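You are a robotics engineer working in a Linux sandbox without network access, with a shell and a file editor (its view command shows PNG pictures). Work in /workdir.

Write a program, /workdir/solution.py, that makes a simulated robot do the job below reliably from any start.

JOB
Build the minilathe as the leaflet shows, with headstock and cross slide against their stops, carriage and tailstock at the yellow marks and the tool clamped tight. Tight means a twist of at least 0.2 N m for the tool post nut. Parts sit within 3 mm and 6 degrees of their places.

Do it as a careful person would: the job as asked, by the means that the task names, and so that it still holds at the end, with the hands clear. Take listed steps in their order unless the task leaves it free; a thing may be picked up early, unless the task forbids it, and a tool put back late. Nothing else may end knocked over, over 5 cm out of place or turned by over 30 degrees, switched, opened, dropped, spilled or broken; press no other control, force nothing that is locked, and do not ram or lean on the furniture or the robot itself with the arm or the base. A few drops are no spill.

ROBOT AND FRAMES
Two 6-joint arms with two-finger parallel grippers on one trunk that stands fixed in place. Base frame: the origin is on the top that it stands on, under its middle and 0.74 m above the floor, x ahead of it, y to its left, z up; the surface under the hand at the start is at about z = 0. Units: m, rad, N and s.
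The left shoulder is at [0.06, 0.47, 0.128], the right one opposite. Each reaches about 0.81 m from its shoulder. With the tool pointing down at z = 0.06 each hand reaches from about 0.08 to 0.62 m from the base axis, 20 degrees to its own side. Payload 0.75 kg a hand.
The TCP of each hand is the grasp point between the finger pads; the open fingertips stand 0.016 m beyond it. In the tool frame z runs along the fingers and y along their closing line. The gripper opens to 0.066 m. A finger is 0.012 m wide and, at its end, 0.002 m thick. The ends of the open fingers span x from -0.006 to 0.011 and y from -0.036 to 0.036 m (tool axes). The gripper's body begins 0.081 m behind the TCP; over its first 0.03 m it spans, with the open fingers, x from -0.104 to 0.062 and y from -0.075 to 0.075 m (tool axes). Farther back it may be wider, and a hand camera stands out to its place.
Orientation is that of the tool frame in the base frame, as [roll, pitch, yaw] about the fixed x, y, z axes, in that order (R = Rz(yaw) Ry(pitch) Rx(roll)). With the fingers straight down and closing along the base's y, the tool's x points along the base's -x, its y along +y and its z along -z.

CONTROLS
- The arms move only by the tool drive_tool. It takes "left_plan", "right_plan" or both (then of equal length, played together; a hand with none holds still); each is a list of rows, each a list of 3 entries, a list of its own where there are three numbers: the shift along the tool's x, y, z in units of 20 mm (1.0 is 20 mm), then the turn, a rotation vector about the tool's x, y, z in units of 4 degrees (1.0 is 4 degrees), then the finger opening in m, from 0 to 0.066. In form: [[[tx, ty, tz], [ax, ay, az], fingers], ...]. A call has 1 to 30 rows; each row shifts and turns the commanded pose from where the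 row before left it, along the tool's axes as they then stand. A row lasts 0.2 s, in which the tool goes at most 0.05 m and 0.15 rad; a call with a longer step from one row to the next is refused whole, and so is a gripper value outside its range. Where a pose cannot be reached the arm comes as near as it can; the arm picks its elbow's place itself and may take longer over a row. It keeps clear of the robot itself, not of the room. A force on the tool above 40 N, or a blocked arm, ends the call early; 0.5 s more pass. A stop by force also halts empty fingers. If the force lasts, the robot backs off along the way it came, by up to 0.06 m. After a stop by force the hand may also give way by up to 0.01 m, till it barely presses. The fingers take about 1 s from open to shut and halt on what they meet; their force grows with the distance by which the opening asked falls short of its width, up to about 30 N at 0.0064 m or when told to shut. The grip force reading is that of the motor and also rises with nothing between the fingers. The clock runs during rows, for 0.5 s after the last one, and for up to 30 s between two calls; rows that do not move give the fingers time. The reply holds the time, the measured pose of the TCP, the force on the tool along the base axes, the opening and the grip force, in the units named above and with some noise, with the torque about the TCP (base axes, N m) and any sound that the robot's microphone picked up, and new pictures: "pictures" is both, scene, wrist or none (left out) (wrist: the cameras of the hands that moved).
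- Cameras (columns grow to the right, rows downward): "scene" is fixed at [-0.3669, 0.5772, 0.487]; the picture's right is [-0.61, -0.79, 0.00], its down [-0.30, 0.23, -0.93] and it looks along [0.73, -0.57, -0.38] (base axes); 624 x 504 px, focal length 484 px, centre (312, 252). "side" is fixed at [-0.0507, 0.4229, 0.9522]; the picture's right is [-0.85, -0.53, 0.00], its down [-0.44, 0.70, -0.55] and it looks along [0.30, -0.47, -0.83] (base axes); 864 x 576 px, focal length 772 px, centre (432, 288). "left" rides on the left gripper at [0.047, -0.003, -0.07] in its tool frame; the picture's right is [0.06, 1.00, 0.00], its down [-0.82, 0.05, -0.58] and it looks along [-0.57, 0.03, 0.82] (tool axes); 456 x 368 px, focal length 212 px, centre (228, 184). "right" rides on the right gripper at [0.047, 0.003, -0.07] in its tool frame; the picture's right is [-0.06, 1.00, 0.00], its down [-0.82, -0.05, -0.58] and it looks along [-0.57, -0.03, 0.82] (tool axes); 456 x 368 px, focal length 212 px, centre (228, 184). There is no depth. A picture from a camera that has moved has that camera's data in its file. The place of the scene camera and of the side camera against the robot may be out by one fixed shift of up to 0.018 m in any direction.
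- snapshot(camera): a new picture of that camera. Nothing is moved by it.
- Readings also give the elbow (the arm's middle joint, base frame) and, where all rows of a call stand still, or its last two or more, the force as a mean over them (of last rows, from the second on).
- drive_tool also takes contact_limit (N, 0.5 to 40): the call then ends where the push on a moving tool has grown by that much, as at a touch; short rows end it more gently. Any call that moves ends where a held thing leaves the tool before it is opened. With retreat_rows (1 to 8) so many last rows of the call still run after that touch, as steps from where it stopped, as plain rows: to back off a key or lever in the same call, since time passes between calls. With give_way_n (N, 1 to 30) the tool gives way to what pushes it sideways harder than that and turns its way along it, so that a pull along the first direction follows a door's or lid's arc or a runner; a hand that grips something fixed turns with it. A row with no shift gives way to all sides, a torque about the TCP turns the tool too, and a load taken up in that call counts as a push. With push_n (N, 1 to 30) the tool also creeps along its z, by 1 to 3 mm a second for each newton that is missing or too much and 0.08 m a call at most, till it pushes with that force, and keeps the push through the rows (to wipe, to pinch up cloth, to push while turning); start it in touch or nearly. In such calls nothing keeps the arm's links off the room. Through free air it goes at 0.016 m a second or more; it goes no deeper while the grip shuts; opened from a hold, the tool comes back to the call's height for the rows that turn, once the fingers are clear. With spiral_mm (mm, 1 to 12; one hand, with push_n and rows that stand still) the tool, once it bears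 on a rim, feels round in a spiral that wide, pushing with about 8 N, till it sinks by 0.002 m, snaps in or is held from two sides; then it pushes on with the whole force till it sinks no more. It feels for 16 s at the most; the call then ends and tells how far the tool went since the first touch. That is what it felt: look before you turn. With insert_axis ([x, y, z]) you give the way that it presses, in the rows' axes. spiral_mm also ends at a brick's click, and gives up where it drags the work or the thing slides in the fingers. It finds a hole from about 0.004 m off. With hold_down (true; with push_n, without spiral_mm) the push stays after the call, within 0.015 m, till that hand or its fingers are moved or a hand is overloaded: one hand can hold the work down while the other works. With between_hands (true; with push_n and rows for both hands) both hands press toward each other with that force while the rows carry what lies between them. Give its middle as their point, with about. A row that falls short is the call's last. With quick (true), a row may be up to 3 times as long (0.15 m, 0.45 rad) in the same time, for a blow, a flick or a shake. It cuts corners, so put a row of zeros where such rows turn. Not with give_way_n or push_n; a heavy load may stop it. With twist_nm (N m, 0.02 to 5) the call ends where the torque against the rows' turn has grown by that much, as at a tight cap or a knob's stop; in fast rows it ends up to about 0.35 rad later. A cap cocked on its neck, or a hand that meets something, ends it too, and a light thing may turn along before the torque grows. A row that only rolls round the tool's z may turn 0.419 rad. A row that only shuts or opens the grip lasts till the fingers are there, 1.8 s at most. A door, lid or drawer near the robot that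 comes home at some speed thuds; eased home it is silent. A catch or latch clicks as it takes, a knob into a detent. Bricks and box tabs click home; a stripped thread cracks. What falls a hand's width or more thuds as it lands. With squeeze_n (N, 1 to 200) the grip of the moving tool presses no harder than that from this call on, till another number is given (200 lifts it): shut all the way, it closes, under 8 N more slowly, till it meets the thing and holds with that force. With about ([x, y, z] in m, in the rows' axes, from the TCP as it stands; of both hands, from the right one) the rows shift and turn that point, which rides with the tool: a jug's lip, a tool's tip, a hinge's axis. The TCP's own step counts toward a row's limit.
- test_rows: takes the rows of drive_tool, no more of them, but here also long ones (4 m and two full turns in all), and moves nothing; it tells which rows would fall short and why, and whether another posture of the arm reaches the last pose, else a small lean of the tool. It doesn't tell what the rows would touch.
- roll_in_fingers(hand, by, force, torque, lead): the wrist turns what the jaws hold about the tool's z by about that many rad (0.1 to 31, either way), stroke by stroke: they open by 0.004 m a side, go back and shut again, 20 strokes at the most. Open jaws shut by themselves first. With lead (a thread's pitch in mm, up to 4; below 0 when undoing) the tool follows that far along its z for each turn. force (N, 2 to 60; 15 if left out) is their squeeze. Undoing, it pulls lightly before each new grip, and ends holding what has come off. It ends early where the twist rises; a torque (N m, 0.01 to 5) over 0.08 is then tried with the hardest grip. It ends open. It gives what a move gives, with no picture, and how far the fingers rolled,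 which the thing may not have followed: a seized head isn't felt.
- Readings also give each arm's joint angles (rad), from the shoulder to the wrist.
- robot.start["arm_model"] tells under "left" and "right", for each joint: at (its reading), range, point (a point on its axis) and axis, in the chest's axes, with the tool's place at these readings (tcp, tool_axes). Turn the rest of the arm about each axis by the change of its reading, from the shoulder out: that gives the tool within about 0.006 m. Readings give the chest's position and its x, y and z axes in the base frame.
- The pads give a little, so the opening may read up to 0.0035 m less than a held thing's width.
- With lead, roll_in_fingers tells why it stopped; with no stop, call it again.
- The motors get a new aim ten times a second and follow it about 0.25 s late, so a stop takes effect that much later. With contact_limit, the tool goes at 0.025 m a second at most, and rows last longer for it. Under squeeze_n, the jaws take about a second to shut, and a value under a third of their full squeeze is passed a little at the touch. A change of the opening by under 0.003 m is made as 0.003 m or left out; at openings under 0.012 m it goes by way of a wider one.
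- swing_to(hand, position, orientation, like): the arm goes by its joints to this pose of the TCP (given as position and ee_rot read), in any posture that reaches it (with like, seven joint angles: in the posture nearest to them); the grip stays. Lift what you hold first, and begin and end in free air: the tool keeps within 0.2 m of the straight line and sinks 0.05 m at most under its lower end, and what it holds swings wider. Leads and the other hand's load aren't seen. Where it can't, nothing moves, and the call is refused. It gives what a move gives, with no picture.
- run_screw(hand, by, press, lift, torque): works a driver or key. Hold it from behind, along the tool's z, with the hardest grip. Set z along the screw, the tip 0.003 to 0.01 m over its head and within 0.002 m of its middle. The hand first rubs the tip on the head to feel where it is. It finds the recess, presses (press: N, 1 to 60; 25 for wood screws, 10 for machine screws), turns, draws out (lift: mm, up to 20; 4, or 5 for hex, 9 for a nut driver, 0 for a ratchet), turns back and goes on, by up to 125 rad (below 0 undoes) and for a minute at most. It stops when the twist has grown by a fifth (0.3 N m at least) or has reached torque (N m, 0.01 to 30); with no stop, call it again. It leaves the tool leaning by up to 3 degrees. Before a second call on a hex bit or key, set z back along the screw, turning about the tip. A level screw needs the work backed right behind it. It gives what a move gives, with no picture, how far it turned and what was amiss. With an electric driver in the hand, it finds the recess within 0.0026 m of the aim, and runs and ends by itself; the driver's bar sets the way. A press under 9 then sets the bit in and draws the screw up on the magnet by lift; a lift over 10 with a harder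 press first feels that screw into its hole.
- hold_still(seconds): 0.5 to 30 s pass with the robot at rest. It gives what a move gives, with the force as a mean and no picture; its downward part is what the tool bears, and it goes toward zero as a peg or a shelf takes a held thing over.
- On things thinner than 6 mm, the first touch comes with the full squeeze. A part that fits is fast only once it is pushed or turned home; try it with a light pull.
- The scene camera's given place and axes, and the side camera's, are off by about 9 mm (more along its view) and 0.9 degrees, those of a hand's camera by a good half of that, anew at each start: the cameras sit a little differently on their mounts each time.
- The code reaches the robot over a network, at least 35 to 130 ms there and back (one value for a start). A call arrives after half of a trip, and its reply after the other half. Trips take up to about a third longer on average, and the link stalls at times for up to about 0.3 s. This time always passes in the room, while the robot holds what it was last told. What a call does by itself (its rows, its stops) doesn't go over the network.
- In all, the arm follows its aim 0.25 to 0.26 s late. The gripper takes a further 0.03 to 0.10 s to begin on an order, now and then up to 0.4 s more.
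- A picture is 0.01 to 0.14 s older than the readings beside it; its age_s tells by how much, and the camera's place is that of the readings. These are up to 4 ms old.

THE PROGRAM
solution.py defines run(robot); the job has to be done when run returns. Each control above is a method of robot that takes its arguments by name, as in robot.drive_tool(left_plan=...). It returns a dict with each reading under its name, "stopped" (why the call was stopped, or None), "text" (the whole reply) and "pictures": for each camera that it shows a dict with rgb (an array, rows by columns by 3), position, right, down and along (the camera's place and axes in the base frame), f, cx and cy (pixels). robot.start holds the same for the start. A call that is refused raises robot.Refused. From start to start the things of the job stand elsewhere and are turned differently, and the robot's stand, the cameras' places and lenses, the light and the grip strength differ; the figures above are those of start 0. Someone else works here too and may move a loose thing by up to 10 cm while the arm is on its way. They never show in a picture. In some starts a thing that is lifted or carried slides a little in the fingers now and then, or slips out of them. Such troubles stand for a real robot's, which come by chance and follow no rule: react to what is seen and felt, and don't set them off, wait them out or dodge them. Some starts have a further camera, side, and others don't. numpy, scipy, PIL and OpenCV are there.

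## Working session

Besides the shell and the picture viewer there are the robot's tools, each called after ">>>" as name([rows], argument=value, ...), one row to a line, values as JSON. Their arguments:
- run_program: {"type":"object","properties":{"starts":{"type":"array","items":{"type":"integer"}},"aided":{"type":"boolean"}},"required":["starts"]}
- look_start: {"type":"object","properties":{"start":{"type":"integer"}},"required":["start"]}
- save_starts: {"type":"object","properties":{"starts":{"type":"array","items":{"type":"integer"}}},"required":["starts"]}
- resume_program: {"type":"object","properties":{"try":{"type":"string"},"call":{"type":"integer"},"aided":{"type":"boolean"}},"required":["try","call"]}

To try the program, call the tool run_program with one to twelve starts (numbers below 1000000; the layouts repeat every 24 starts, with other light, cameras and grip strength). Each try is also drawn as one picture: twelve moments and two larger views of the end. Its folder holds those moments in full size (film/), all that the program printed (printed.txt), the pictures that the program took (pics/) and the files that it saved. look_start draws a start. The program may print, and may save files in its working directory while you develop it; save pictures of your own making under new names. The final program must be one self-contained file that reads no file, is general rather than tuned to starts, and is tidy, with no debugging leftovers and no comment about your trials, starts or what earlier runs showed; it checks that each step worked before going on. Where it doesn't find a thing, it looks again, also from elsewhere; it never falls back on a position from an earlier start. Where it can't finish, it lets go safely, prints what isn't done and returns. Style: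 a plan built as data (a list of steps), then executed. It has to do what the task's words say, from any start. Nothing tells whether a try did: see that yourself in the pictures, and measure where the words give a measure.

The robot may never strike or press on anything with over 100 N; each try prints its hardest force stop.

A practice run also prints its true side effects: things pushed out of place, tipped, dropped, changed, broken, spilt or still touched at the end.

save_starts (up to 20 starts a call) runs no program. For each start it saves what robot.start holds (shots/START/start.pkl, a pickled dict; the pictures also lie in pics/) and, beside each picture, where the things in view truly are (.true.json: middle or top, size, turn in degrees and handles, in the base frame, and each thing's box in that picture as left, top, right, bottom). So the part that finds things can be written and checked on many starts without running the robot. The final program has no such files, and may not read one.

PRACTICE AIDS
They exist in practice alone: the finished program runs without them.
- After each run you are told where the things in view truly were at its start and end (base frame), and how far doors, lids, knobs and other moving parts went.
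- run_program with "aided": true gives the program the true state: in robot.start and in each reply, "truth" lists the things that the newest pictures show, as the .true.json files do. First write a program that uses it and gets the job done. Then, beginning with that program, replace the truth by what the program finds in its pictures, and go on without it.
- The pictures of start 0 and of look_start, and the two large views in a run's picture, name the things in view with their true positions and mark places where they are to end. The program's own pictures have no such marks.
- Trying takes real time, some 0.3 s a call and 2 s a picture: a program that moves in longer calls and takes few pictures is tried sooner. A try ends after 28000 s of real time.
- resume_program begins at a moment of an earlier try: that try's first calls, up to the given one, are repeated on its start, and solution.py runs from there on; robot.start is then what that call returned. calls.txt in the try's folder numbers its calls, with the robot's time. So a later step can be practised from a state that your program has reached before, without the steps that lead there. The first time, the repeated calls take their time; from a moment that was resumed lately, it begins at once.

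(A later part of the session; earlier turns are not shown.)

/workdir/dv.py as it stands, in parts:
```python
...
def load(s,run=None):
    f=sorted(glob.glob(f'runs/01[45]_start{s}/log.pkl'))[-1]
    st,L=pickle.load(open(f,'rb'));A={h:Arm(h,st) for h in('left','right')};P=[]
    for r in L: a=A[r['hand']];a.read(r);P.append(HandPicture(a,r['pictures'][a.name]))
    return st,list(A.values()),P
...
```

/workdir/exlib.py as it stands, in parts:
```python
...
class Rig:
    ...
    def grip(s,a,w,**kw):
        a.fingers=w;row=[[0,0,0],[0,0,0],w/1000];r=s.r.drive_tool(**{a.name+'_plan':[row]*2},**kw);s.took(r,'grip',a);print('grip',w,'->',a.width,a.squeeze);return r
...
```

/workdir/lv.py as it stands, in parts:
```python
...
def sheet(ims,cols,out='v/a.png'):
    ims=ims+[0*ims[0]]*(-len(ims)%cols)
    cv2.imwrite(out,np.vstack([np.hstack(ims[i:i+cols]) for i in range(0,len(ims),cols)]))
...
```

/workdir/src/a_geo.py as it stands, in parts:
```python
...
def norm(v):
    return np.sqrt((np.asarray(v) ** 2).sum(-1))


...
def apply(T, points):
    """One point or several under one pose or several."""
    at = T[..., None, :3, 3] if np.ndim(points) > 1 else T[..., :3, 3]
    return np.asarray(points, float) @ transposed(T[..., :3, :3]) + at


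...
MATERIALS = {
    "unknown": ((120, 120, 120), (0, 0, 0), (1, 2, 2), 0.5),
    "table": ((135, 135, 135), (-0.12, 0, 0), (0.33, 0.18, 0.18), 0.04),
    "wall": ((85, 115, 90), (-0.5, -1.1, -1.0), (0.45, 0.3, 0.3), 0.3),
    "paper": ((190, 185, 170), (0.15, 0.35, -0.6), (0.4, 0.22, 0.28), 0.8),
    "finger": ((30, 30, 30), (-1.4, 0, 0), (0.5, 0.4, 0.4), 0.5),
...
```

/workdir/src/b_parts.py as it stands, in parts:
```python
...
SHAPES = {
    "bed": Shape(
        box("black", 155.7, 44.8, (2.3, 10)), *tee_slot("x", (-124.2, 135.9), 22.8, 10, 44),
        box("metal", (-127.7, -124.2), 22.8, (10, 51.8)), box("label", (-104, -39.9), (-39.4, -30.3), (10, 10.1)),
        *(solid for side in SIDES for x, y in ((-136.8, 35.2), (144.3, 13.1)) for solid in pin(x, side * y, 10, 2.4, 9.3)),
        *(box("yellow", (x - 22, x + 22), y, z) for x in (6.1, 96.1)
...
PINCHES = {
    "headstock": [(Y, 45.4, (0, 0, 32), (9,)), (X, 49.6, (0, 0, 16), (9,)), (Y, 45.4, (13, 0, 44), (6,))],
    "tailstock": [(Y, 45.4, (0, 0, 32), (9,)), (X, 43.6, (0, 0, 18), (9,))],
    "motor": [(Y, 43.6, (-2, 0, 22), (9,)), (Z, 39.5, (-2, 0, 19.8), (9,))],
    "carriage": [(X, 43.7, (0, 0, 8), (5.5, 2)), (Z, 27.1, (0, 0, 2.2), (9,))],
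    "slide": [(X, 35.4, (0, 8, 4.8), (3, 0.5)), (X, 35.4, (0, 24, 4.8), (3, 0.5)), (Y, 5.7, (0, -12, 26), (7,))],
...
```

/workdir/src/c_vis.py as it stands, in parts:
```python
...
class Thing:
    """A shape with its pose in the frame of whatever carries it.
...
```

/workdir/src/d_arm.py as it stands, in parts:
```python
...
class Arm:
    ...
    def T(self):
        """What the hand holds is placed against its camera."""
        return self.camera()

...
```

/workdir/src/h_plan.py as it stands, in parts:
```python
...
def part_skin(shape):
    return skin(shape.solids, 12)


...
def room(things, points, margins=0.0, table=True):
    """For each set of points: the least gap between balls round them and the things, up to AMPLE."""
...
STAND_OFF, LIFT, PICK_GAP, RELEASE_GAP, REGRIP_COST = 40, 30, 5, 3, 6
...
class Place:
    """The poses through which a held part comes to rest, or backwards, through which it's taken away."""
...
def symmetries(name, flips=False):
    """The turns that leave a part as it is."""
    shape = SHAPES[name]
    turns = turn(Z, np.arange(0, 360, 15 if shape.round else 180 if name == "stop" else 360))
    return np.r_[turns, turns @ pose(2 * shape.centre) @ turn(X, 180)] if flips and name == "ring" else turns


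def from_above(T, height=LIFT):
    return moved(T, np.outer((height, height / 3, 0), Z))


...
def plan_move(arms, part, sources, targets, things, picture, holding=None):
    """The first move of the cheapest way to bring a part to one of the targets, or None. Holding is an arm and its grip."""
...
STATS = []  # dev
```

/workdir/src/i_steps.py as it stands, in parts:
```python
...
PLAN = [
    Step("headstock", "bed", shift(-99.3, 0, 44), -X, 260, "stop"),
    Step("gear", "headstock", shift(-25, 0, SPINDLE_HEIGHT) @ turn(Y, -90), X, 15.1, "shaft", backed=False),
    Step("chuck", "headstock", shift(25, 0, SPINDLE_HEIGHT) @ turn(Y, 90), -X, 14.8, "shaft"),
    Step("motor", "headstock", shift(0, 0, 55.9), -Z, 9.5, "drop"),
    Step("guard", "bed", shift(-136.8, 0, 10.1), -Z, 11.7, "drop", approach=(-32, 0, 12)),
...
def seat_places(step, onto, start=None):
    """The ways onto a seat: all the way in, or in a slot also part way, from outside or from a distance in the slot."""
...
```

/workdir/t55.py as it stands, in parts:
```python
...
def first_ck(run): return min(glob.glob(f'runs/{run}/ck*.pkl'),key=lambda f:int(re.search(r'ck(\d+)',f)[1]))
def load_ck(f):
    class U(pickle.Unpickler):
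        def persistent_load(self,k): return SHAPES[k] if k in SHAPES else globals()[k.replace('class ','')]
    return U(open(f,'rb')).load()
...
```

```bash
cd /workdir; cat src/a_geo.py; cat lv.py; cat sm.py; cat ed.py; cat dv.py | head -40
```

```text
"""Builds the minilathe of the leaflet with two arms and their hand cameras.

Lengths are millimetres and poses are 4 x 4 matrices throughout; only the calls to the robot use metres.
"""
from copy import copy
from dataclasses import dataclass, field
from functools import cache, cached_property
from itertools import combinations, product

import cv2
import numpy as np
from scipy.optimize import linear_sum_assignment
from scipy.sparse.csgraph import shortest_path
from scipy.spatial import cKDTree
from scipy.spatial.transform import Rotation

X, Y, Z = np.eye(3)
DEG = np.pi / 180


# ---------------------------------------------------------------- poses

def norm(v):
    return np.sqrt((np.asarray(v) ** 2).sum(-1))


def unit(v):
    return v / np.maximum(norm(v), 1e-12)[..., None]


def transposed(M):
    return np.swapaxes(M, -1, -2)


CROSS = np.cross(np.eye(3), np.eye(3)[:, None])


def rot(vector):
    """Rotation matrices of rotation vectors."""
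    angle = norm(vector)[..., None, None] + 1e-12
    K = np.tensordot(vector, CROSS, 1) / angle
    return np.eye(3) + np.sin(angle) * K + (1 - np.cos(angle)) * (K @ K)


def rotvec(T):
    """Rotation vectors of rotations or poses."""
    R = T[..., :3, :3]
    skew = (R - transposed(R))[..., (2, 0, 1), (1, 2, 0)] / 2
    cosine = (np.einsum("...ii", R) - 1) / 2
    axis = unit(skew)
    if np.any(cosine < -0.999):
        square = R + transposed(R) - 2 * cosine[..., None, None] * np.eye(3)
        longest = np.take_along_axis(square, norm(square).argmax(-1)[..., None, None], -2)[..., 0, :]
        longest = unit(longest) * np.where((longest * skew).sum(-1) < 0, -1, 1)[..., None]
        axis = np.where(cosine[..., None] < -0.999, longest, axis)
    return axis * np.arctan2(norm(skew), cosine)[..., None]


def pose(at=(0, 0, 0), R=np.eye(3)):
    T = np.zeros(np.broadcast_shapes(np.shape(at)[:-1], R.shape[:-2]) + (4, 4))
    T[..., :3, 3], T[..., :3, :3], T[..., 3, 3] = at, R, 1
    return T


def shift(x=0.0, y=0.0, z=0.0):
    return pose((x, y, z))


def turn(axis, degrees):
    return pose(R=rot(np.multiply.outer(degrees, axis * DEG)))


def inv(T):
    R = transposed(T[..., :3, :3])
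    return pose(-(R @ T[..., :3, 3:])[..., 0], R)


def apply(T, points):
    """One point or several under one pose or several."""
    at = T[..., None, :3, 3] if np.ndim(points) > 1 else T[..., :3, 3]
    return np.asarray(points, float) @ transposed(T[..., :3, :3]) + at


def nudge(T, step):
    """T shifted and turned about its own origin by a 6-vector in base axes."""
    return pose(T[..., :3, 3] + step[..., :3], rot(step[..., 3:]) @ T[..., :3, :3])


def gap(A, B):
    """The nudge that takes A to B."""
    return np.concatenate([B[..., :3, 3] - A[..., :3, 3], rotvec(B[..., :3, :3] @ transposed(A[..., :3, :3]))], -1)


def moved(T, by):
    return pose(T[..., :3, 3] + by, T[..., :3, :3])


def six(length, degrees):
    """A 6-vector of lengths and angles."""
    return np.r_[np.broadcast_to(length, 3), np.broadcast_to(degrees, 3) * DEG]


# ---------------------------------------------------------------- solids

# For each material: its usual colour; the mean and spread of its brightness, redness and blueness against the
# table's; and how often it lies outside the large smooth areas of a picture.
MATERIALS = {
    "unknown": ((120, 120, 120), (0, 0, 0), (1, 2, 2), 0.5),
    "table": ((135, 135, 135), (-0.12, 0, 0), (0.33, 0.18, 0.18), 0.04),
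    "wall": ((85, 115, 90), (-0.5, -1.1, -1.0), (0.45, 0.3, 0.3), 0.3),
    "paper": ((190, 185, 170), (0.15, 0.35, -0.6), (0.4, 0.22, 0.28), 0.8),
    "finger": ((30, 30, 30), (-1.4, 0, 0), (0.5, 0.4, 0.4), 0.5),
    "wood": ((150, 112, 68), (-0.3, 1.5, -2.0), (0.4, 0.14, 0.17), 0.4),
    "metal": ((150, 150, 150), (-0.1, 0.25, -0.35), (0.45, 0.4, 0.5), 0.9),
    "black": ((42, 42, 46), (-1.1, 0.3, 0.25), (0.5, 0.35, 0.5), 0.85),
    "hole": ((15, 15, 15), (-1.8, 0.2, 0), (0.6, 0.6, 0.6), 0.9),
    "red": ((140, 22, 26), (-1.1, 3.3, -0.2), (0.5, 0.45, 0.7), 0.7),
    "blue": ((28, 68, 150), (-0.55, -2.1, 2.45), (0.45, 0.5, 0.35), 0.8),
    "yellow": ((200, 155, 35), (-0.35, 1.5, -2.9), (0.35, 0.2, 0.4), 0.9),
    "brass": ((160, 125, 45), (-0.6, 1.45, -2.6), (0.5, 0.4, 0.4), 0.9),
    "label": ((195, 205, 185), (0.2, -0.3, -0.55), (0.4, 0.35, 0.4), 0.9),
}
MATERIAL = {name: index for index, name in enumerate(MATERIALS)}


class Solid:
    """A convex body between two polygons with equally many corners."""

    def __init__(self, material, first, second, smooth=False, edges=True):
        first, second = np.array(first, float), np.array(second, float)
        n = len(first)
        k = np.arange(n)
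        after = (k + 1) % n
        self.material, self.smooth, self.edges = MATERIAL[material], smooth, edges
        self.corners = np.r_[first, second]
        self.centre = (self.corners.min(0) + self.corners.max(0)) / 2
        self.radius = norm(self.corners - self.centre).max()
        normals = np.r_[np.cross(second[after] - first, second - first[after]),
                        [np.cross(ring - ring[0], ring[after] - ring[0]).sum(0) for ring in (first, second)]]
        on_face = np.r_[(first + second + first[after] + second[after]) / 4, [first.mean(0), second.mean(0)]]
        outward = np.sign(((on_face - self.corners.mean(0)) * normals).sum(1))
        self.normals = unit(normals) * outward[:, None]
        self.offsets = (self.corners @ self.normals.T).max(0)
        self.ends = np.r_[np.c_[k, after], np.c_[k, after] + n, np.c_[k, k + n]]
        self.sides = np.r_[np.c_[k, 0 * k + n], np.c_[k, 0 * k + n + 1], np.c_[k, (k - 1) % n]]
        self.outline_only = np.r_[np.zeros(2 * n, bool), np.full(n, smooth)]


def lift(axis, along, section):
    """3-D points of a section, given in the two other coordinates, at a place along an axis."""
    return np.insert(np.array(section, float), "xyz".index(axis), along, axis=1)


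def rectangle(u, v):
    return [(u[0], v[0]), (u[1], v[0]), (u[1], v[1]), (u[0], v[1])]


def span(half):
    return (-half, half) if np.isscalar(half) else half


def taper(material, axis, along, first, second, **options):
    """A body along an axis from one rectangle to another; a lone number stands for a span about zero."""
    return Solid(material, *(lift(axis, a, rectangle(*map(span, r))) for a, r in zip(span(along), (first, second))),
                 **options)


def box(material, x, y, z, **options):
    return taper(material, "z", z, (x, y), (x, y), **options)


def rod(material, axis, along, radius, at=(0, 0), **options):
    """A cylinder, or with two radii a cone."""
    radii = np.broadcast_to(radius, 2)
    n = 12 if radii.max() < 4.5 else 20 if radii.max() < 10 else 32
    angles = (np.arange(n) + 0.5) * 2 * np.pi / n
    circle = np.c_[np.cos(angles), np.sin(angles)] * (2 / 3 / np.cos(np.pi / n) + 1 / 3)
    return Solid(material, *(lift(axis, a, circle * r + at) for a, r in zip(span(along), radii)), smooth=True, **options)


class Shape:
    """A rigid thing made of convex solids, of which the first is its body."""

    def __init__(self, *solids):
        self.solids = solids
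        self.corners = np.concatenate([s.corners for s in solids])
        self.low, self.high = self.corners.min(0), self.corners.max(0)
        self.centre = (self.low + self.high) / 2
        self.radius = norm(self.corners - self.centre).max()
        self.body, self.round = solids[0].centre, all(s.smooth for s in solids)
        self.normals = np.concatenate([s.normals for s in solids])
        self.offsets = np.concatenate([s.offsets for s in solids])
        self.first_face = np.cumsum([0] + [len(s.normals) for s in solids])[:-1]
        first_corner = np.cumsum([0] + [len(s.corners) for s in solids])
        drawn = [i for i, s in enumerate(solids) if s.edges] or [0]
        ends = np.concatenate([solids[i].ends + first_corner[i] for i in drawn])
        along = self.corners[ends[:, 1]] - self.corners[ends[:, 0]]
        counts = np.ceil(norm(along) / 1.2).astype(int)
        edge = np.repeat(np.arange(len(ends)), counts)
        # Marks are points closely spaced along the edges, each with the piece of edge that it stands for.
        self.mark_ends = ends[edge]
        self.mark_share = np.concatenate([(np.arange(n) + 0.5) / n for n in counts])[:, None]
        self.marks = self.corners[ends[edge, 0]] + along[edge] * self.mark_share
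        self.pieces = along[edge] / counts[edge, None]
        self.sides = np.concatenate([solids[i].sides + self.first_face[i] for i in drawn])[edge]
        self.outline_only = np.concatenate([solids[i].outline_only for i in drawn])[edge]

    def distance(self, points):
        """Lower bound of the distance of points from the surface; negative inside."""
        heights = points @ self.normals.T - self.offsets
        return np.maximum.reduceat(heights, self.first_face, axis=1).min(1)

    def cast(self, eye, rays):
        """For unit rays from one point: range, normal and material of the first hit."""
        reach = np.full(len(rays), np.inf)
        normal = np.zeros((len(rays), 3))
        material = np.zeros(len(rays), int)
        for solid in self.solids:
            to_centre = solid.centre - eye
            near = np.flatnonzero(to_centre @ to_centre - (rays @ to_centre) ** 2 < solid.radius ** 2)
            if not near.size:
                continue
            slope = rays[near] @ solid.normals.T
            t = (solid.offsets - solid.normals @ eye) / np.where(slope == 0, 1e-12, slope)
            entering = np.where(slope < 0, t, -np.inf)
            face = entering.argmax(1)
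            enter = entering[np.arange(len(near)), face]
            hit = (enter > 0) & (enter < np.where(slope >= 0, t, np.inf).min(1)) & (enter < reach[near])
            near = near[hit]
            reach[near], normal[near], material[near] = enter[hit], solid.normals[face[hit]], solid.material
        return reach, normal, material
# log viewer: lv.py RUN n n n ... [-S scale] [-c cols] [-z zoom] [-raw]
import sys,pickle
from src.j_rig import *
from mont import mont
np.set_printoptions(precision=2,suppress=True,linewidth=170)
def entries(run):
    L={}
    with open(f'runs/{run}/log.pkl','rb') as f:
        while True:
            try: e=pickle.load(f)
            except EOFError: return L
            L[e['n']]=e
def arm_of(run,e):
    a=Arm(e['arm'],pickle.load(open(f'runs/{run}/start.pkl','rb')));a.calibration,a.mount,a.q,a.width=e['calibration'],e['mount'],e['q'],e['width'];a.white=e['white'][e['arm']];return a
def picture(run,e):
    a=arm_of(run,e)
    p=HandPicture(a,dict(rgb=cv2.imdecode(e['jpg'],1),f=e['f'],cx=228,cy=184,right=X,down=Y,along=Z,position=X));p.T=e['T'];p.mask_fingers();return p
def things(e):
    return [Thing(n,SHAPES[n],T) for n,T,c,s in e['things'] if n in SHAPES]
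def draw(p,things,S=2,zoom=1,raw=False,centre=(228,184)):
    im=cv2.resize((255*(p.rgb[...,::-1]/255)**0.65).astype(np.uint8),None,fx=S,fy=S,interpolation=cv2.INTER_CUBIC)
    vis=[t for t in things if p.may_show(t)]
    for t in ([] if raw else vis):
        if t.name=='leaflet': continue
        e=Edges(p,t,vis,3,spacing=2)
        if not len(e): continue
        d,w=e.match(e.now()[1],0.7)
        for u,ww in zip(e.pixels,w/e.trust): cv2.circle(im,tuple(np.rint((u+0.5)*S-0.5).astype(int).tolist()),int(S>2.5),(0,255,0) if ww>0.35 else (255,0,255),-1)
    h,w=(np.array(im.shape[:2])/zoom/2).astype(int);cx,cy=(np.array(centre)*S).astype(int);cx=int(np.clip(cx,w,im.shape[1]-w));cy=int(np.clip(cy,h,im.shape[0]-h))
    return im[cy-h:cy+h,cx-w:cx+w][::-1,::-1].copy()
def sheet(ims,cols,out='v/a.png'):
    ims=ims+[0*ims[0]]*(-len(ims)%cols)
    cv2.imwrite(out,np.vstack([np.hstack(ims[i:i+cols]) for i in range(0,len(ims),cols)]))
if __name__=='__main__':
    a=sys.argv[2:];opt=lambda k,d:(float(a.pop(a.index(k)+1)),a.remove(k))[0] if k in a else d
    S,cols,zoom=opt('-S',1.5),int(opt('-c',2)),opt('-z',1);cy=opt('-y',184)
    run=sys.argv[1];L=entries(run);ims=[]
    for n in a:
        e=L[int(n.rstrip('r'))-1];im=draw(picture(run,e),things(e),S,zoom,n.endswith('r'),(228,cy));cv2.putText(im,f"{n} {e['tag']}",(4,14),0,.45,(0,255,255));ims.append(im)
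    sheet(ims,cols)
import sys,glob,re
for d in sorted(glob.glob(f'runs/{sys.argv[1]}_*'),key=lambda s:int(s.split('start')[1])):
    if len(sys.argv)>2 and d.split('start')[1] not in sys.argv[2:]: continue
    L=open(d+'/notes.txt').read().splitlines()
    print('==',d)
    seq=[];out=[]
    for i,l in enumerate(L):
        m=re.match(r'\s*(\d+) c(\d+) p(\d+) (.*)',l)
        if m:
            last=m
            t=m[4].strip()
            if t.startswith('STEP'):
                if not seq or seq[-1][0]!=t[5:]: seq.append([t[5:],m[1],1])
                else: seq[-1][2]+=1
            elif re.match('STOP|SOUND|DROPPED|MISSED|LEFT|cpu|anchor',t): out.append(f'  L{i+1} c{m[2]} p{m[3]} {t[:130]}')
        elif re.match(r'\w+: ',l) or 'Error' in l or l.startswith('  File'): out.append(f'  L{i+1} c{last[2]} p{last[3]} {l[:150]}')
    print('  '+' '.join(f'{a[:5]}'+(f'x{n}' if n>1 else '') for a,t,n in seq),'| t',last[1])
    prev=None
    for o in out:
        k=re.sub(r'^  L\d+ c\d+ p\d+ ','',o)
        if k==prev: continue
        prev=k; print(o)
def sub(f,a,b,n=1):
    f='src/'+f+'.py' if '.' not in f else f
    s=open(f).read()
    assert s.count(a)>=1,(f,a)
    assert n==0 or s.count(a)==1,('many',f,a)
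    open(f,'w').write(s.replace(a,b))
def between(f,a,b,new):
    """replaces from the start of a up to (not including) b; b None = end of file"""
    f='src/'+f+'.py' if '.' not in f else f
    s=open(f).read();i=s.index(a);j=len(s) if b is None else s.index(b,i+1)
    open(f,'w').write(s[:i]+new+s[j:])
# dev helpers
import pickle,time,glob,json
from src.g_world import *
from mont import mont
np.set_printoptions(precision=2,suppress=True,linewidth=170)
def load(s,run=None):
    f=sorted(glob.glob(f'runs/01[45]_start{s}/log.pkl'))[-1]
    st,L=pickle.load(open(f,'rb'));A={h:Arm(h,st) for h in('left','right')};P=[]
    for r in L: a=A[r['hand']];a.read(r);P.append(HandPicture(a,r['pictures'][a.name]))
    return st,list(A.values()),P
NAME={'lathe bed':'bed','headstock':'headstock','tailstock':'tailstock','spindle gear':'gear','motor unit':'motor','gear guard':'guard','lathe chuck':'chuck','carriage':'carriage','cross slide':'slide','tool post':'post','turning tool':'tool','clamp ring':'ring','tail centre':'centre','end stop':'stop','handwheel':'wheel'}
def truth(s):
    seen={}
    for f in glob.glob(f'shots/{s}/pics/*.true.json'):
        for t in json.load(open(f))['things']: seen[(t['name'],tuple(t['centre']))]=t
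    return [(NAME.get(t['name'],t['name']),np.array(t['centre'])*1000,t['yaw'],t['tilt']) for t in seen.values()]
STARTS=(0,1,2,3,4,5,6,7,8,10,13,17)
def draw(p,things,S=2,c=None,half=None):
    im=cv2.resize((255*(p.rgb[...,::-1]/255)**0.65).astype(np.uint8),None,fx=S,fy=S,interpolation=cv2.INTER_CUBIC)
    vis=[t for t in things if p.may_show(t)]
    for t in vis:
        e=Edges(p,t,vis,3,spacing=2)
        if not len(e): continue
        d,w=e.match(e.now()[1],0.7)
        for u,ww in zip(e.pixels,w/e.trust): cv2.circle(im,tuple(np.rint((u+0.5)*S-0.5).astype(int).tolist()),int(S>2),(0,255,0) if ww>0.35 else (255,0,255),-1)
    if c is not None:
        u,d=p.project(np.array(c,float));u=((u+.5)*S).astype(int);h=int(half*p.f/d*S);M=np.array([[1,0,h-u[0]],[0,1,h-u[1]]],float);im=cv2.warpAffine(im,M,(2*h,2*h))
    return im[::-1,::-1].copy()
def ortho(P,z=8,S=.8):
    g=np.dstack(np.meshgrid(np.arange(520,-720,-1/S),np.arange(800,-60,-1/S)))[...,::-1];pts=np.dstack([g,np.full(g.shape[:2],z)]).reshape(-1,3);acc=W=0
    for p in P:
        u,d=p.project(pts);w=(p.shows(u)*(d>0)*np.abs(unit(p.T[:3,3]-pts)[:,2])**16).reshape(g.shape[:2])[...,None]
        acc=acc+w*cv2.remap(p.rgb,u.reshape(g.shape).astype('f4'),None,cv2.INTER_LINEAR)/p.arm.white*130;W=W+w
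    return np.clip(acc/(W+1e-30),0,255).astype('u1')[...,::-1].copy(),lambda q:np.rint(np.stack([(520-q[...,1])*S,(800-q[...,0])*S],-1)).astype('i4')
def outline(im,to,things,col=(0,255,255)):
    for t in things:
        for s in t.shape.solids: cv2.polylines(im,[cv2.convexHull(to(apply(t.T,s.corners)))],True,col)
def prepared(s):
    import os
    f=f'/tmp/prep{s}.pkl'
```

```bash
cd /workdir; tail -qn1 runs/026_start{1,2,3,6,8,9}/notes.txt | cut -c1-200; tail -qn1 runs/028_*/notes.txt | cut -c1-200; ls /tmp/w*.pkl /tmp/found*.pkl; nproc; free -m; ls runs | tail -32 | tr '\n' ' '
```

```text
  2032 c854 p688 cpu 435.145841925
  1415 c624 p483 cpu 301.222767512
  9234 c6301 p6154     push 3.2 -> 11.8 [1.53 0.48 0.  ] 0.8 0 bias [0. 0. 0.] onto [-0.24  0.26  0.  ] 0.86/90 0.69/244
   816 c290 p249 cpu 166.112861604
   320 c61 p49 cpu 86.209138985
   710 c248 p219 cpu 172.528215422
   351 c70 p53 rss 272 cpu 86.826626021 real 740.1138331890106
   376 c67 p55 rss 270 cpu 113.487493552 real 818.0590891838074
   325 c64 p53 rss 269 cpu 78.847393278 real 715.4709389209747
   334 c67 p55 rss 265 cpu 84.22827488 real 748.3270328044891
   392 c74 p58 rss 261 cpu 112.3966145 real 868.3353517055511
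   350 c70 p55 rss 270 cpu 82.891227213 real 741.3517451286316
   353 c64 p53 rss 264 cpu 106.851537057 real 799.5129098892212
   325 c64 p52 rss 266 cpu 95.938909837 real 773.3368675708771
   339 c66 p56 rss 271 cpu 98.299940632 real 760.9008238315582
   369 c68 p55 rss 272 cpu 96.433854129 real 812.9709794521332
   363 c71 p55 rss 268 cpu 87.839027839 real 763.5067415237427
   345 c69 p55 rss 269 cpu 81.075996933 real 721.3893918991089
/tmp/found0.pkl
/tmp/found1.pkl
/tmp/found10.pkl
/tmp/found13.pkl
/tmp/found17.pkl
/tmp/found2.pkl
/tmp/found3.pkl
/tmp/found4.pkl
/tmp/found5.pkl
/tmp/found6.pkl
/tmp/found7.pkl
/tmp/found8.pkl
/tmp/w0.pkl
/tmp/w1.pkl
/tmp/w10.pkl
/tmp/w13.pkl
/tmp/w17.pkl
/tmp/w2.pkl
/tmp/w3.pkl
/tmp/w4.pkl
/tmp/w5.pkl
/tmp/w6.pkl
/tmp/w7.pkl
/tmp/w8.pkl
2
               total        used        free      shared  buff/cache   available
Mem:            3984         380        3380          13         457        3604
Swap:              0           0           0
015_start9 016_start0 016_start2 017_start3 018_start3 019_start3 020_start0 020_start2 021_start0 022_start0 023_start0 024_start0 025_start0 026_start1 026_start2 026_start3 026_start6 026_start8 026_start9 027_start0 028_start10 028_start11 028_start12 028_start14 028_start15 028_start16 028_start18 028_start19 028_start20 028_start21 028_start22 028_start23 
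```

```bash
cd /workdir; cat src/e_calib.py | sed -n 1,60p
```

```text
from src.b_parts import *  # dev
from src.c_vis import *  # dev
from src.d_arm import *  # dev


# ---------------------------------------------------------------- calibration

class HandPicture(Picture):
    """A picture of a hand's camera, with the arm's readings at that moment."""

    def __init__(self, arm, data):
        super().__init__(data)
        self.arm, self.q, self.width = arm, arm.q, arm.width
        self.T = arm.camera()

    @cached_property
    def sway(self):
        """How the camera shifts and turns along its own axes with each of the arm's errors."""
        steps = np.diag(CALIBRATION_SPREAD * 1e-3)
        changes = inv(self.arm.camera(self.q)) @ self.arm.camera(self.q, self.arm.calibration + steps)
        return gap(np.eye(4), changes).T / np.diag(steps)

    def mask_fingers(self, margin=3):
        camera, self.T = self.T, self.arm.eye()
        self.usable[3:-3, 3:-3] = 1
        for solid in fingers(self.width):
            hull = cv2.convexHull(np.clip(self.project(solid.corners)[0], -3000, 3000).astype(np.int32))
            cv2.fillConvexPoly(self.usable, hull, 0)
            cv2.polylines(self.usable, [hull], True, 0, 2 * margin + 1)
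        self.T = camera


def find_mount(arm, pictures):
    """Places a camera on its hand by the outline of the fingers, which stays dark in all its pictures."""
    view = copy(pictures[-1])
    view.rgb = np.percentile([p.rgb for p in pictures], 75, axis=0).astype(np.uint8)
    hand = Thing("hand", Shape(*fingers(view.width)), arm.tool(view.q))
    for width in (10, 10, 7, 5, 3, 2, 1, 1):
        view.T = arm.camera(view.q)
        edges = Edges(view, hand, [hand], 3 * width)
        _, offsets, slopes = edges.now()
        away, weight = edges.match(offsets, width)
        J, weight = -slopes @ hand.T[:3, :3], weight * edges.step.any(1)
        arm.mount = moved(arm.mount, np.linalg.solve(J.T * weight @ J + 0.1 * np.eye(3), J.T @ (weight * away)))


def table_colour(pictures):
    """The commonest tint in the pictures, which is the table's."""
    pixels = np.concatenate([p.rgb[p.usable > 0][::7] for p in pictures]) + 1.0
    tints = np.log(pixels[:, ::2] / pixels[:, 1:2])
    tint = np.median(tints, 0)
    for _ in range(5):
        near = norm(tints - tint) < 0.06
        tint = tints[near].mean(0)
    return np.median(pixels[near], 0).astype(np.float32)


def feature_matches(pictures):
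    """Pairs of picture numbers and pairs of camera rays that seem to show the same spot."""
    sift, matcher = cv2.SIFT_create(600, contrastThreshold=0.015), cv2.BFMatcher()
```

```bash
cd /workdir; cat > t60.py <<'EOF'
# offline planning of the whole job on an explored layout
import sys,glob,time
from t55 import *
def scene(s):
    ck=[d for d in glob.glob(f'runs/02[689]_start{s}')+glob.glob(f'runs/03*_start{s}') if glob.glob(d+'/ck*.pkl')]
    ref=load_ck(first_ck('028_start10'))
    if ck:
        S=load_ck(first_ck(sorted(ck)[-1][5:])); return S['arms'],S['world'].things,S['picture']
    import dv
    A,P,W=pickle.load(open(f'/tmp/w{s}.pkl','rb'))
    things=[Thing(t.name,SHAPES.get(t.name,t.shape),t.T) for t in W.things]+[Thing(k,SHAPES[k],T) for k,T in pickle.load(open(f'/tmp/found{s}.pkl','rb'))]
    things=[t for t in things if t.name not in('room','robot')]+[t for t in ref['world'].things if t.name in('room','robot')]
    return ref['arms'],things,ref['picture']
def tilt(T): return np.degrees(np.arccos(-T[2,2]))
if __name__=='__main__':
  for s in map(int,sys.argv[1:]):
    A,things,pic=scene(s);bed=[t for t in things if t.name=='bed'][0]
    msg=f'{s} bed({bed.T[0,3]:.0f},{bed.T[1,3]:.0f},{np.degrees(np.arctan2(bed.T[1,0],bed.T[0,0])):.0f}):';t0=time.time();STATS.clear()
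    for st in PLAN:
        onto=[t for t in things if t.name==st.onto]
        free=[t for t in things if t.name==st.part and not t.carrier]
        if not free or not onto:
            msg+=f' {st.part}:NONE'
            if onto: things.append(Thing(st.part,SHAPES[st.part],st.seat,onto[0]))
            continue
        onto=onto[0];part=min(free,key=lambda thing: norm(thing.middle - apply(onto.T, st.seat[:3, 3])));oth=[t for t in things if t is not part];msg+=f' {st.part[:4]}[';start=None
        for k in range(5):
            src=[Place(from_above(part.T@S),PICK_GAP) for S in symmetries(part.name,True)] if start is None else [Place(part.T[None],PICK_GAP,0,'slot')]
            tg=seat_places(st,onto,start)
            if k==0:
                near=[(room([t],apply(tg[0].path,part_skin(part.shape)),table=False).min(),t.name) for t in oth if t.name in PINCHES and not t.carrier];b=[n for d,n in near if d<4]
                if b: msg+=f'BLOCK{b}'
            m=plan_move(A,part,src,tg,oth,pic)
            if m is None: msg+='FAIL';break
            msg+=f'{m.arm.name[0].upper()}{tilt(m.source.path[-1]@m.grip.T):.0f}>{tilt(m.target.path[-1]@m.grip.T):.0f}'+(f'c{m.cost:.0f}' if m.cost>12 else '')+' '
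            part.local=m.target.path[-1]
            if m.target.kind!='rest':
                start=m.target.short
                if start<1: break
        part.carrier=onto;part.local=st.seat;msg=msg.rstrip()+']'
    print(msg,f'{time.time()-t0:.0f}s',flush=True)
EOF
export OMP_NUM_THREADS=1; (timeout 560 python3 t60.py 0 1 2 3 4 5 6 7 8 9 10 11 > /tmp/p1.txt 2>&1 &  timeout 560 python3 t60.py 12 13 14 15 16 17 18 19 20 21 22 23 > /tmp/p2.txt 2>&1; wait); cat /tmp/p1.txt /tmp/p2.txt
```

```text
0 bed(335,-101,-90): head[R15>15] gear[L15>21] chuc[L1>15] moto[L15>15] guar[L15>15] carr[R30>30] slid[L32>30c17 R0>0] post[R14>15] tool[R16>15] ring[R0>0c14] nut[R2>0] tail[R15>15] cent[R23>21c16] stop[R31>30] whee[L12>30] whee[R15>21] 45s
1 bed(331,-105,-90): head[R15>15] gear[L15>21] chuc[L1>15] moto[L0>0] guar[L30>30] carr[R31>30] slid[L30>30c15 R0>0] post[R29>30c20 R0>0] tool[R1>0] ring[R0>0] nut[R15>15c16 R0>0] tail[R15>15] cent[R18>21c15] stop[R29>30c17 R15>15] whee[L1>30] whee[R34>30] 60s
2 bed(331,-102,-90): head[R15>15] gear[L15>21] chuc[L1>15] moto[L30>30] guar[L15>15] carr[R38>30] slid[L16>15] post[R0>0] tool[R15>15] ring[R0>0] nut[R1>0] tail[R45>45] cent[R24>21c15] stop[R30>30] whee[L2>30] whee[R14>21] 34s
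3 bed(337,-150,-90): head[R1>0] gear[L16>21] chuc[R30>30] moto[L20>30] guar[L30>30] carr[R30>30] slid[R15>15] post[R15>15] tool[R15>15] ring[R0>0] nut[R3>0] tail[R15>75] cent[R22>21c14] stop[R30>60] whee[L1>30] whee[R13>15] 32s
4 bed(166,-267,177): head[R14>15c12 R45>45] gear[L15>15c15 R15>21] chuc[L4>60] moto[R22>0] guar[L15>15 R15>15] carr[FAIL] slid[L17>30c16 R0>0] post[R11>15c19 R0>0] tool[R15>15] ring[R2>0] nut[R3>0] tail[FAIL] cent[FAIL] stop[FAIL] whee[R17>15] whee[FAIL] 212s
5 bed(205,-231,-23): head[R15>15] gear[L15>15c26 R15>47c17] chuc[L1>45] moto[R45>45] guar[L30>30c17 R45>45] carr[R30>30] slid[R27>30c17 R0>0] post[R14>15] tool[R3>0] ring[FAIL] nut[R28>30c19 R0>0] tail[R15>15] cent[R27>52c13] stop[R45>45] whee[R1>15] whee[L16>15c14 R15>15] 78s
6 bed(230,-163,74): head[R1>0] gear[L1>0c16 R30>33] chuc[R32>33] moto[R45>45] guar[L30>30c16 R15>15] carr[R15>15] slid[R0>0] post[R0>0] tool[R15>15] ring[R1>0] nut[R2>0] tail[R1>0] cent[R14>21c15] stop[FAIL] whee[R18>0] whee[L32>15c12] 74s
12 bed(281,-51,-90): head[R15>15] gear[L15>21] chuc[L4>0] moto[L22>0] guar[L15>15] carr[R30>30] slid[L30>30c15 R0>0] post[L1>0c22 L15>15] tool[R1>0] ring[FAIL] nut[R2>0] tail[R15>15] cent[R19>21c15] stop[FAIL] whee[L1>30] whee[R18>15] 40s
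13 bed(185,-243,3): head[R29>30] gear[FAIL] chuc[L30>64] moto[R14>15] guar[L15>15c17 R45>45] carr[R30>30] slid[R31>30] post[R15>15] tool[R15>15] ring[R16>15] nut[R3>0] tail[R15>15] cent[R26>21c15] stop[R4>30c16 R15>15] whee[R18>15] whee[R33>15] 53s
14 bed(335,-104,-90): head[R15>15c26 R30>60c14 R15>15] gear[L19>21] chuc[R47>45] moto[L15>15c15 L15>15] guar[L15>15] carr[R15>30] slid[R15>15] post[L31>0c27 R0>0] tool[R15>15] ring[R0>0] nut[R28>30c17 R0>0] tail[R30>30] cent[R22>21c14] stop[R15>15] whee[L2>30] whee[R19>15] 58s
15 bed(215,-116,88): head[R15>15] gear[L9>0c15 R30>33] chuc[L30>30] moto[L45>45c18 R30>30] guar[L30>30c15 R30>30] carr[R30>30] slid[L30>30] post[R1>0] tool[R15>15] ring[R1>0] nut[R2>0] tail[R30>30c29 R30>60c16 R15>15] cent[R30>21c19] stop[R30>30c17 L30>30] whee[L1>30] whee[R2>30] 67s
16 bed(227,-154,-35): head[R15>15] gear[L2>45] chuc[L7>30] moto[L26>30c15 R15>15] guar[L30>30c18 R45>45] carr[R31>30] slid[R15>15] post[FAIL] tool[R15>15] ring[R0>0] nut[R30>30c19 R0>0] tail[R1>0] cent[R29>52c14] stop[R14>15] whee[R3>30] whee[L15>15c15 R30>30] 72s
17 bed(210,-148,-84): head[R6>75c17 R15>15] gear[L16>21] chuc[R33>33] moto[L20>15c15 L15>15] guar[L15>15] carr[R33>0] slid[R31>30] post[R1>0] tool[R2>0] ring[R0>0] nut[R3>0] tail[FAIL] cent[R34>52c14] stop[FAIL] whee[R29>30] whee[R22>15] 42s
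18 bed(308,-41,91): head[R30>30] gear[L15>15c16 R15>21] chuc[L30>30] moto[L41>45] guar[L60>60] carr[R1>0c20 L15>15] slid[L30>30] post[R15>15] tool[FAIL] ring[R0>0] nut[R15>15c20 R0>0] tail[R30>30] cent[R19>21c15] stop[R45>45c21 L15>15] whee[L2>30] whee[R31>30c17 L30>30] 77s
19 bed(332,-55,-90): head[R30>30] gear[L18>21] chuc[L2>0] moto[L15>15] guar[L15>15] carriage:NONE slid[L15>15] post[R15>15] tool[R15>15] ring[R15>15] nut[R1>0] tail[R1>0] cent[R28>21c16] stop[R15>15] whee[L1>30] whee[R20>15] 32s
```

```bash
cd /workdir; export OMP_NUM_THREADS=1; (timeout 560 python3 t60.py 7 8 9 10 11 > /tmp/p3.txt 2>&1 &  timeout 560 python3 t60.py 20 21 22 23 > /tmp/p4.txt 2>&1; wait); cat /tmp/p3.txt /tmp/p4.txt
cat > t61.py <<'EOF'
# top view of explored layouts
from t60 import *
def top(s,things,S=.5):
    im=np.full((int(760*S),int(1250*S),3),235,np.uint8)
    to=lambda q:np.rint(np.stack([(560-q[...,1])*S,(720-q[...,0])*S],-1)).astype('i4')
    cols={'wood':(70,130,180),'red':(30,30,200),'blue':(200,80,30),'black':(50,50,50),'metal':(160,160,160),'yellow':(0,220,255),'brass':(0,160,200),'wall':(90,140,90)}
    sol=[(apply(t.T,so.corners),list(MATERIALS)[so.material]) for t in things for so in t.shape.solids]
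    for c,m in sorted(sol,key=lambda x:x[0][:,2].max()):
        if m=='hole': continue
        h=cv2.convexHull(to(c)); cv2.fillConvexPoly(im,h,cols.get(m,(205,205,205))); cv2.polylines(im,[h],True,(0,0,0))
    for t in things:
        if t.name in PINCHES: cv2.putText(im,t.name[:4],tuple((to(t.middle)+(6,-6)).tolist()),0,.35,(200,0,200))
    cv2.putText(im,str(s),(4,24),0,.8,(0,0,255),2)
    return im
if __name__=='__main__':
    sheet([top(s,scene(int(s))[1]) for s in sys.argv[1:]],3)
EOF
python3 t61.py 4 5 6 12 13 16 17 18 7
```

```text
7 bed(299,-107,91): head[R15>15] gear[L16>15c15 R30>30] chuc[L30>33] moto[L16>0c19 R45>45] guar[L30>30c13 R15>15] carr[R14>15] slid[L45>45] post[FAIL] tool[R2>0] ring[FAIL] nut[R2>0] tail[R31>60c16 R15>15] cent[R26>52c13] stop[R61>60c23 L30>30] whee[L1>45] whee[R2>0c13] 56s
8 bed(204,-153,-122): head[R16>15] gear[L20>33] chuc[R30>33] moto[L29>30] guar[L15>15] carr[R29>30] slid[L31>30c32 R45>45c19 R15>15] post[R15>15] tool[R1>0] ring[R1>0c15] nut[R11>15c17 R0>0] tail[FAIL] cent[R32>52] stop[R2>0c17 R0>0] whee[L1>30] whee[R35>33] 59s
9 bed(332,-104,-90): head[R15>15] gear[L19>21] chuc[L1>15] moto[L9>15c14 L15>15] guar[L30>30] carr[R29>30] slid[L15>15] post[R0>0] tool[R3>0] ring[R1>0] nut[R29>30c17 R0>0] tail[R21>0 R30>60] cent[R18>21c14] stop[R15>15c14] whee[L3>30] whee[R32>15] 55s
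10 bed(350,-86,90): head[R24>30c12 R30>30] gear[L16>15c15 R30>30] chuc[L30>33] moto[L31>30c13 R0>0] guar[L30>30c13 R15>15] carr[R29>30] slid[R0>0] post[R8>30] tool[R2>0] ring[R0>0] nut[R1>0] tail[R16>15] cent[R30>52c12] stop[R1>0c25 L45>45] whee[L1>45] whee[R1>30c13] 60s
11 bed(253,-75,-46): head[R22>45c13 R30>30] gear[L15>33] chuc[L0>15] moto[L0>0] guar[L15>15] carr[R26>30] slid[L30>30c14] post[L30>30c12] tool[R16>15] ring[R15>15] nut[R2>0] tail[R1>0] cent[R22>21c15] stop[R30>30] whee[R19>33] whee[L15>15c14 R30>33] 40s
20 bed(244,-56,-173): head[R30>60c26 R45>45c13 R15>15] gear[L19>33] chuc[L2>30] moto[L9>15c15 L30>30] guar[L45>45] carr[FAIL] slid[R35>0c14] post[R1>0] tool[FAIL] ring[R1>0] nut[R2>0c14] tail[FAIL] cent[R15>21c14] stop[FAIL] whee[L4>15] whee[FAIL] 133s
21 bed(286,-158,-91): head[R15>15] gear[L20>21] chuc[R33>30] moto[L15>15] guar[L30>30] carr[R11>30] slid[R30>30] post[R0>0] tool[R2>0] ring[R1>0] nut[R2>0] tailstock:NONE cent[R17>21c15] stop[R30>30c16 R15>15] whee[R16>15] whee[R21>15] 37s
22 bed(331,-52,-90): head[R0>0c27 R30>60c16 R30>30] gear[L16>21] chuc[L1>0] moto[L15>15] guar[L15>15] carr[R32>30] slid[L14>15] post[R1>0] tool[R0>0] ring[R0>0] nut[R1>0] tail[R1>0] cent[R23>21c15] stop[R45>45] whee[L4>30] whee[R14>15] 35s
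23 bed(262,-104,-98): head[R2>0] gear[L19>21] chuc[L12>15] moto[L35>30] guar[L15>15] carr[R32>30] slid[L30>30c18 R15>15] post[L16>15c31 L15>15c12] tool[R2>0] ring[R0>0] nut[R1>0] tail[FAIL] cent[R17>21c14] stop[R16>15] whee[R1>15] whee[L2>0c18 R30>33] 56s
```

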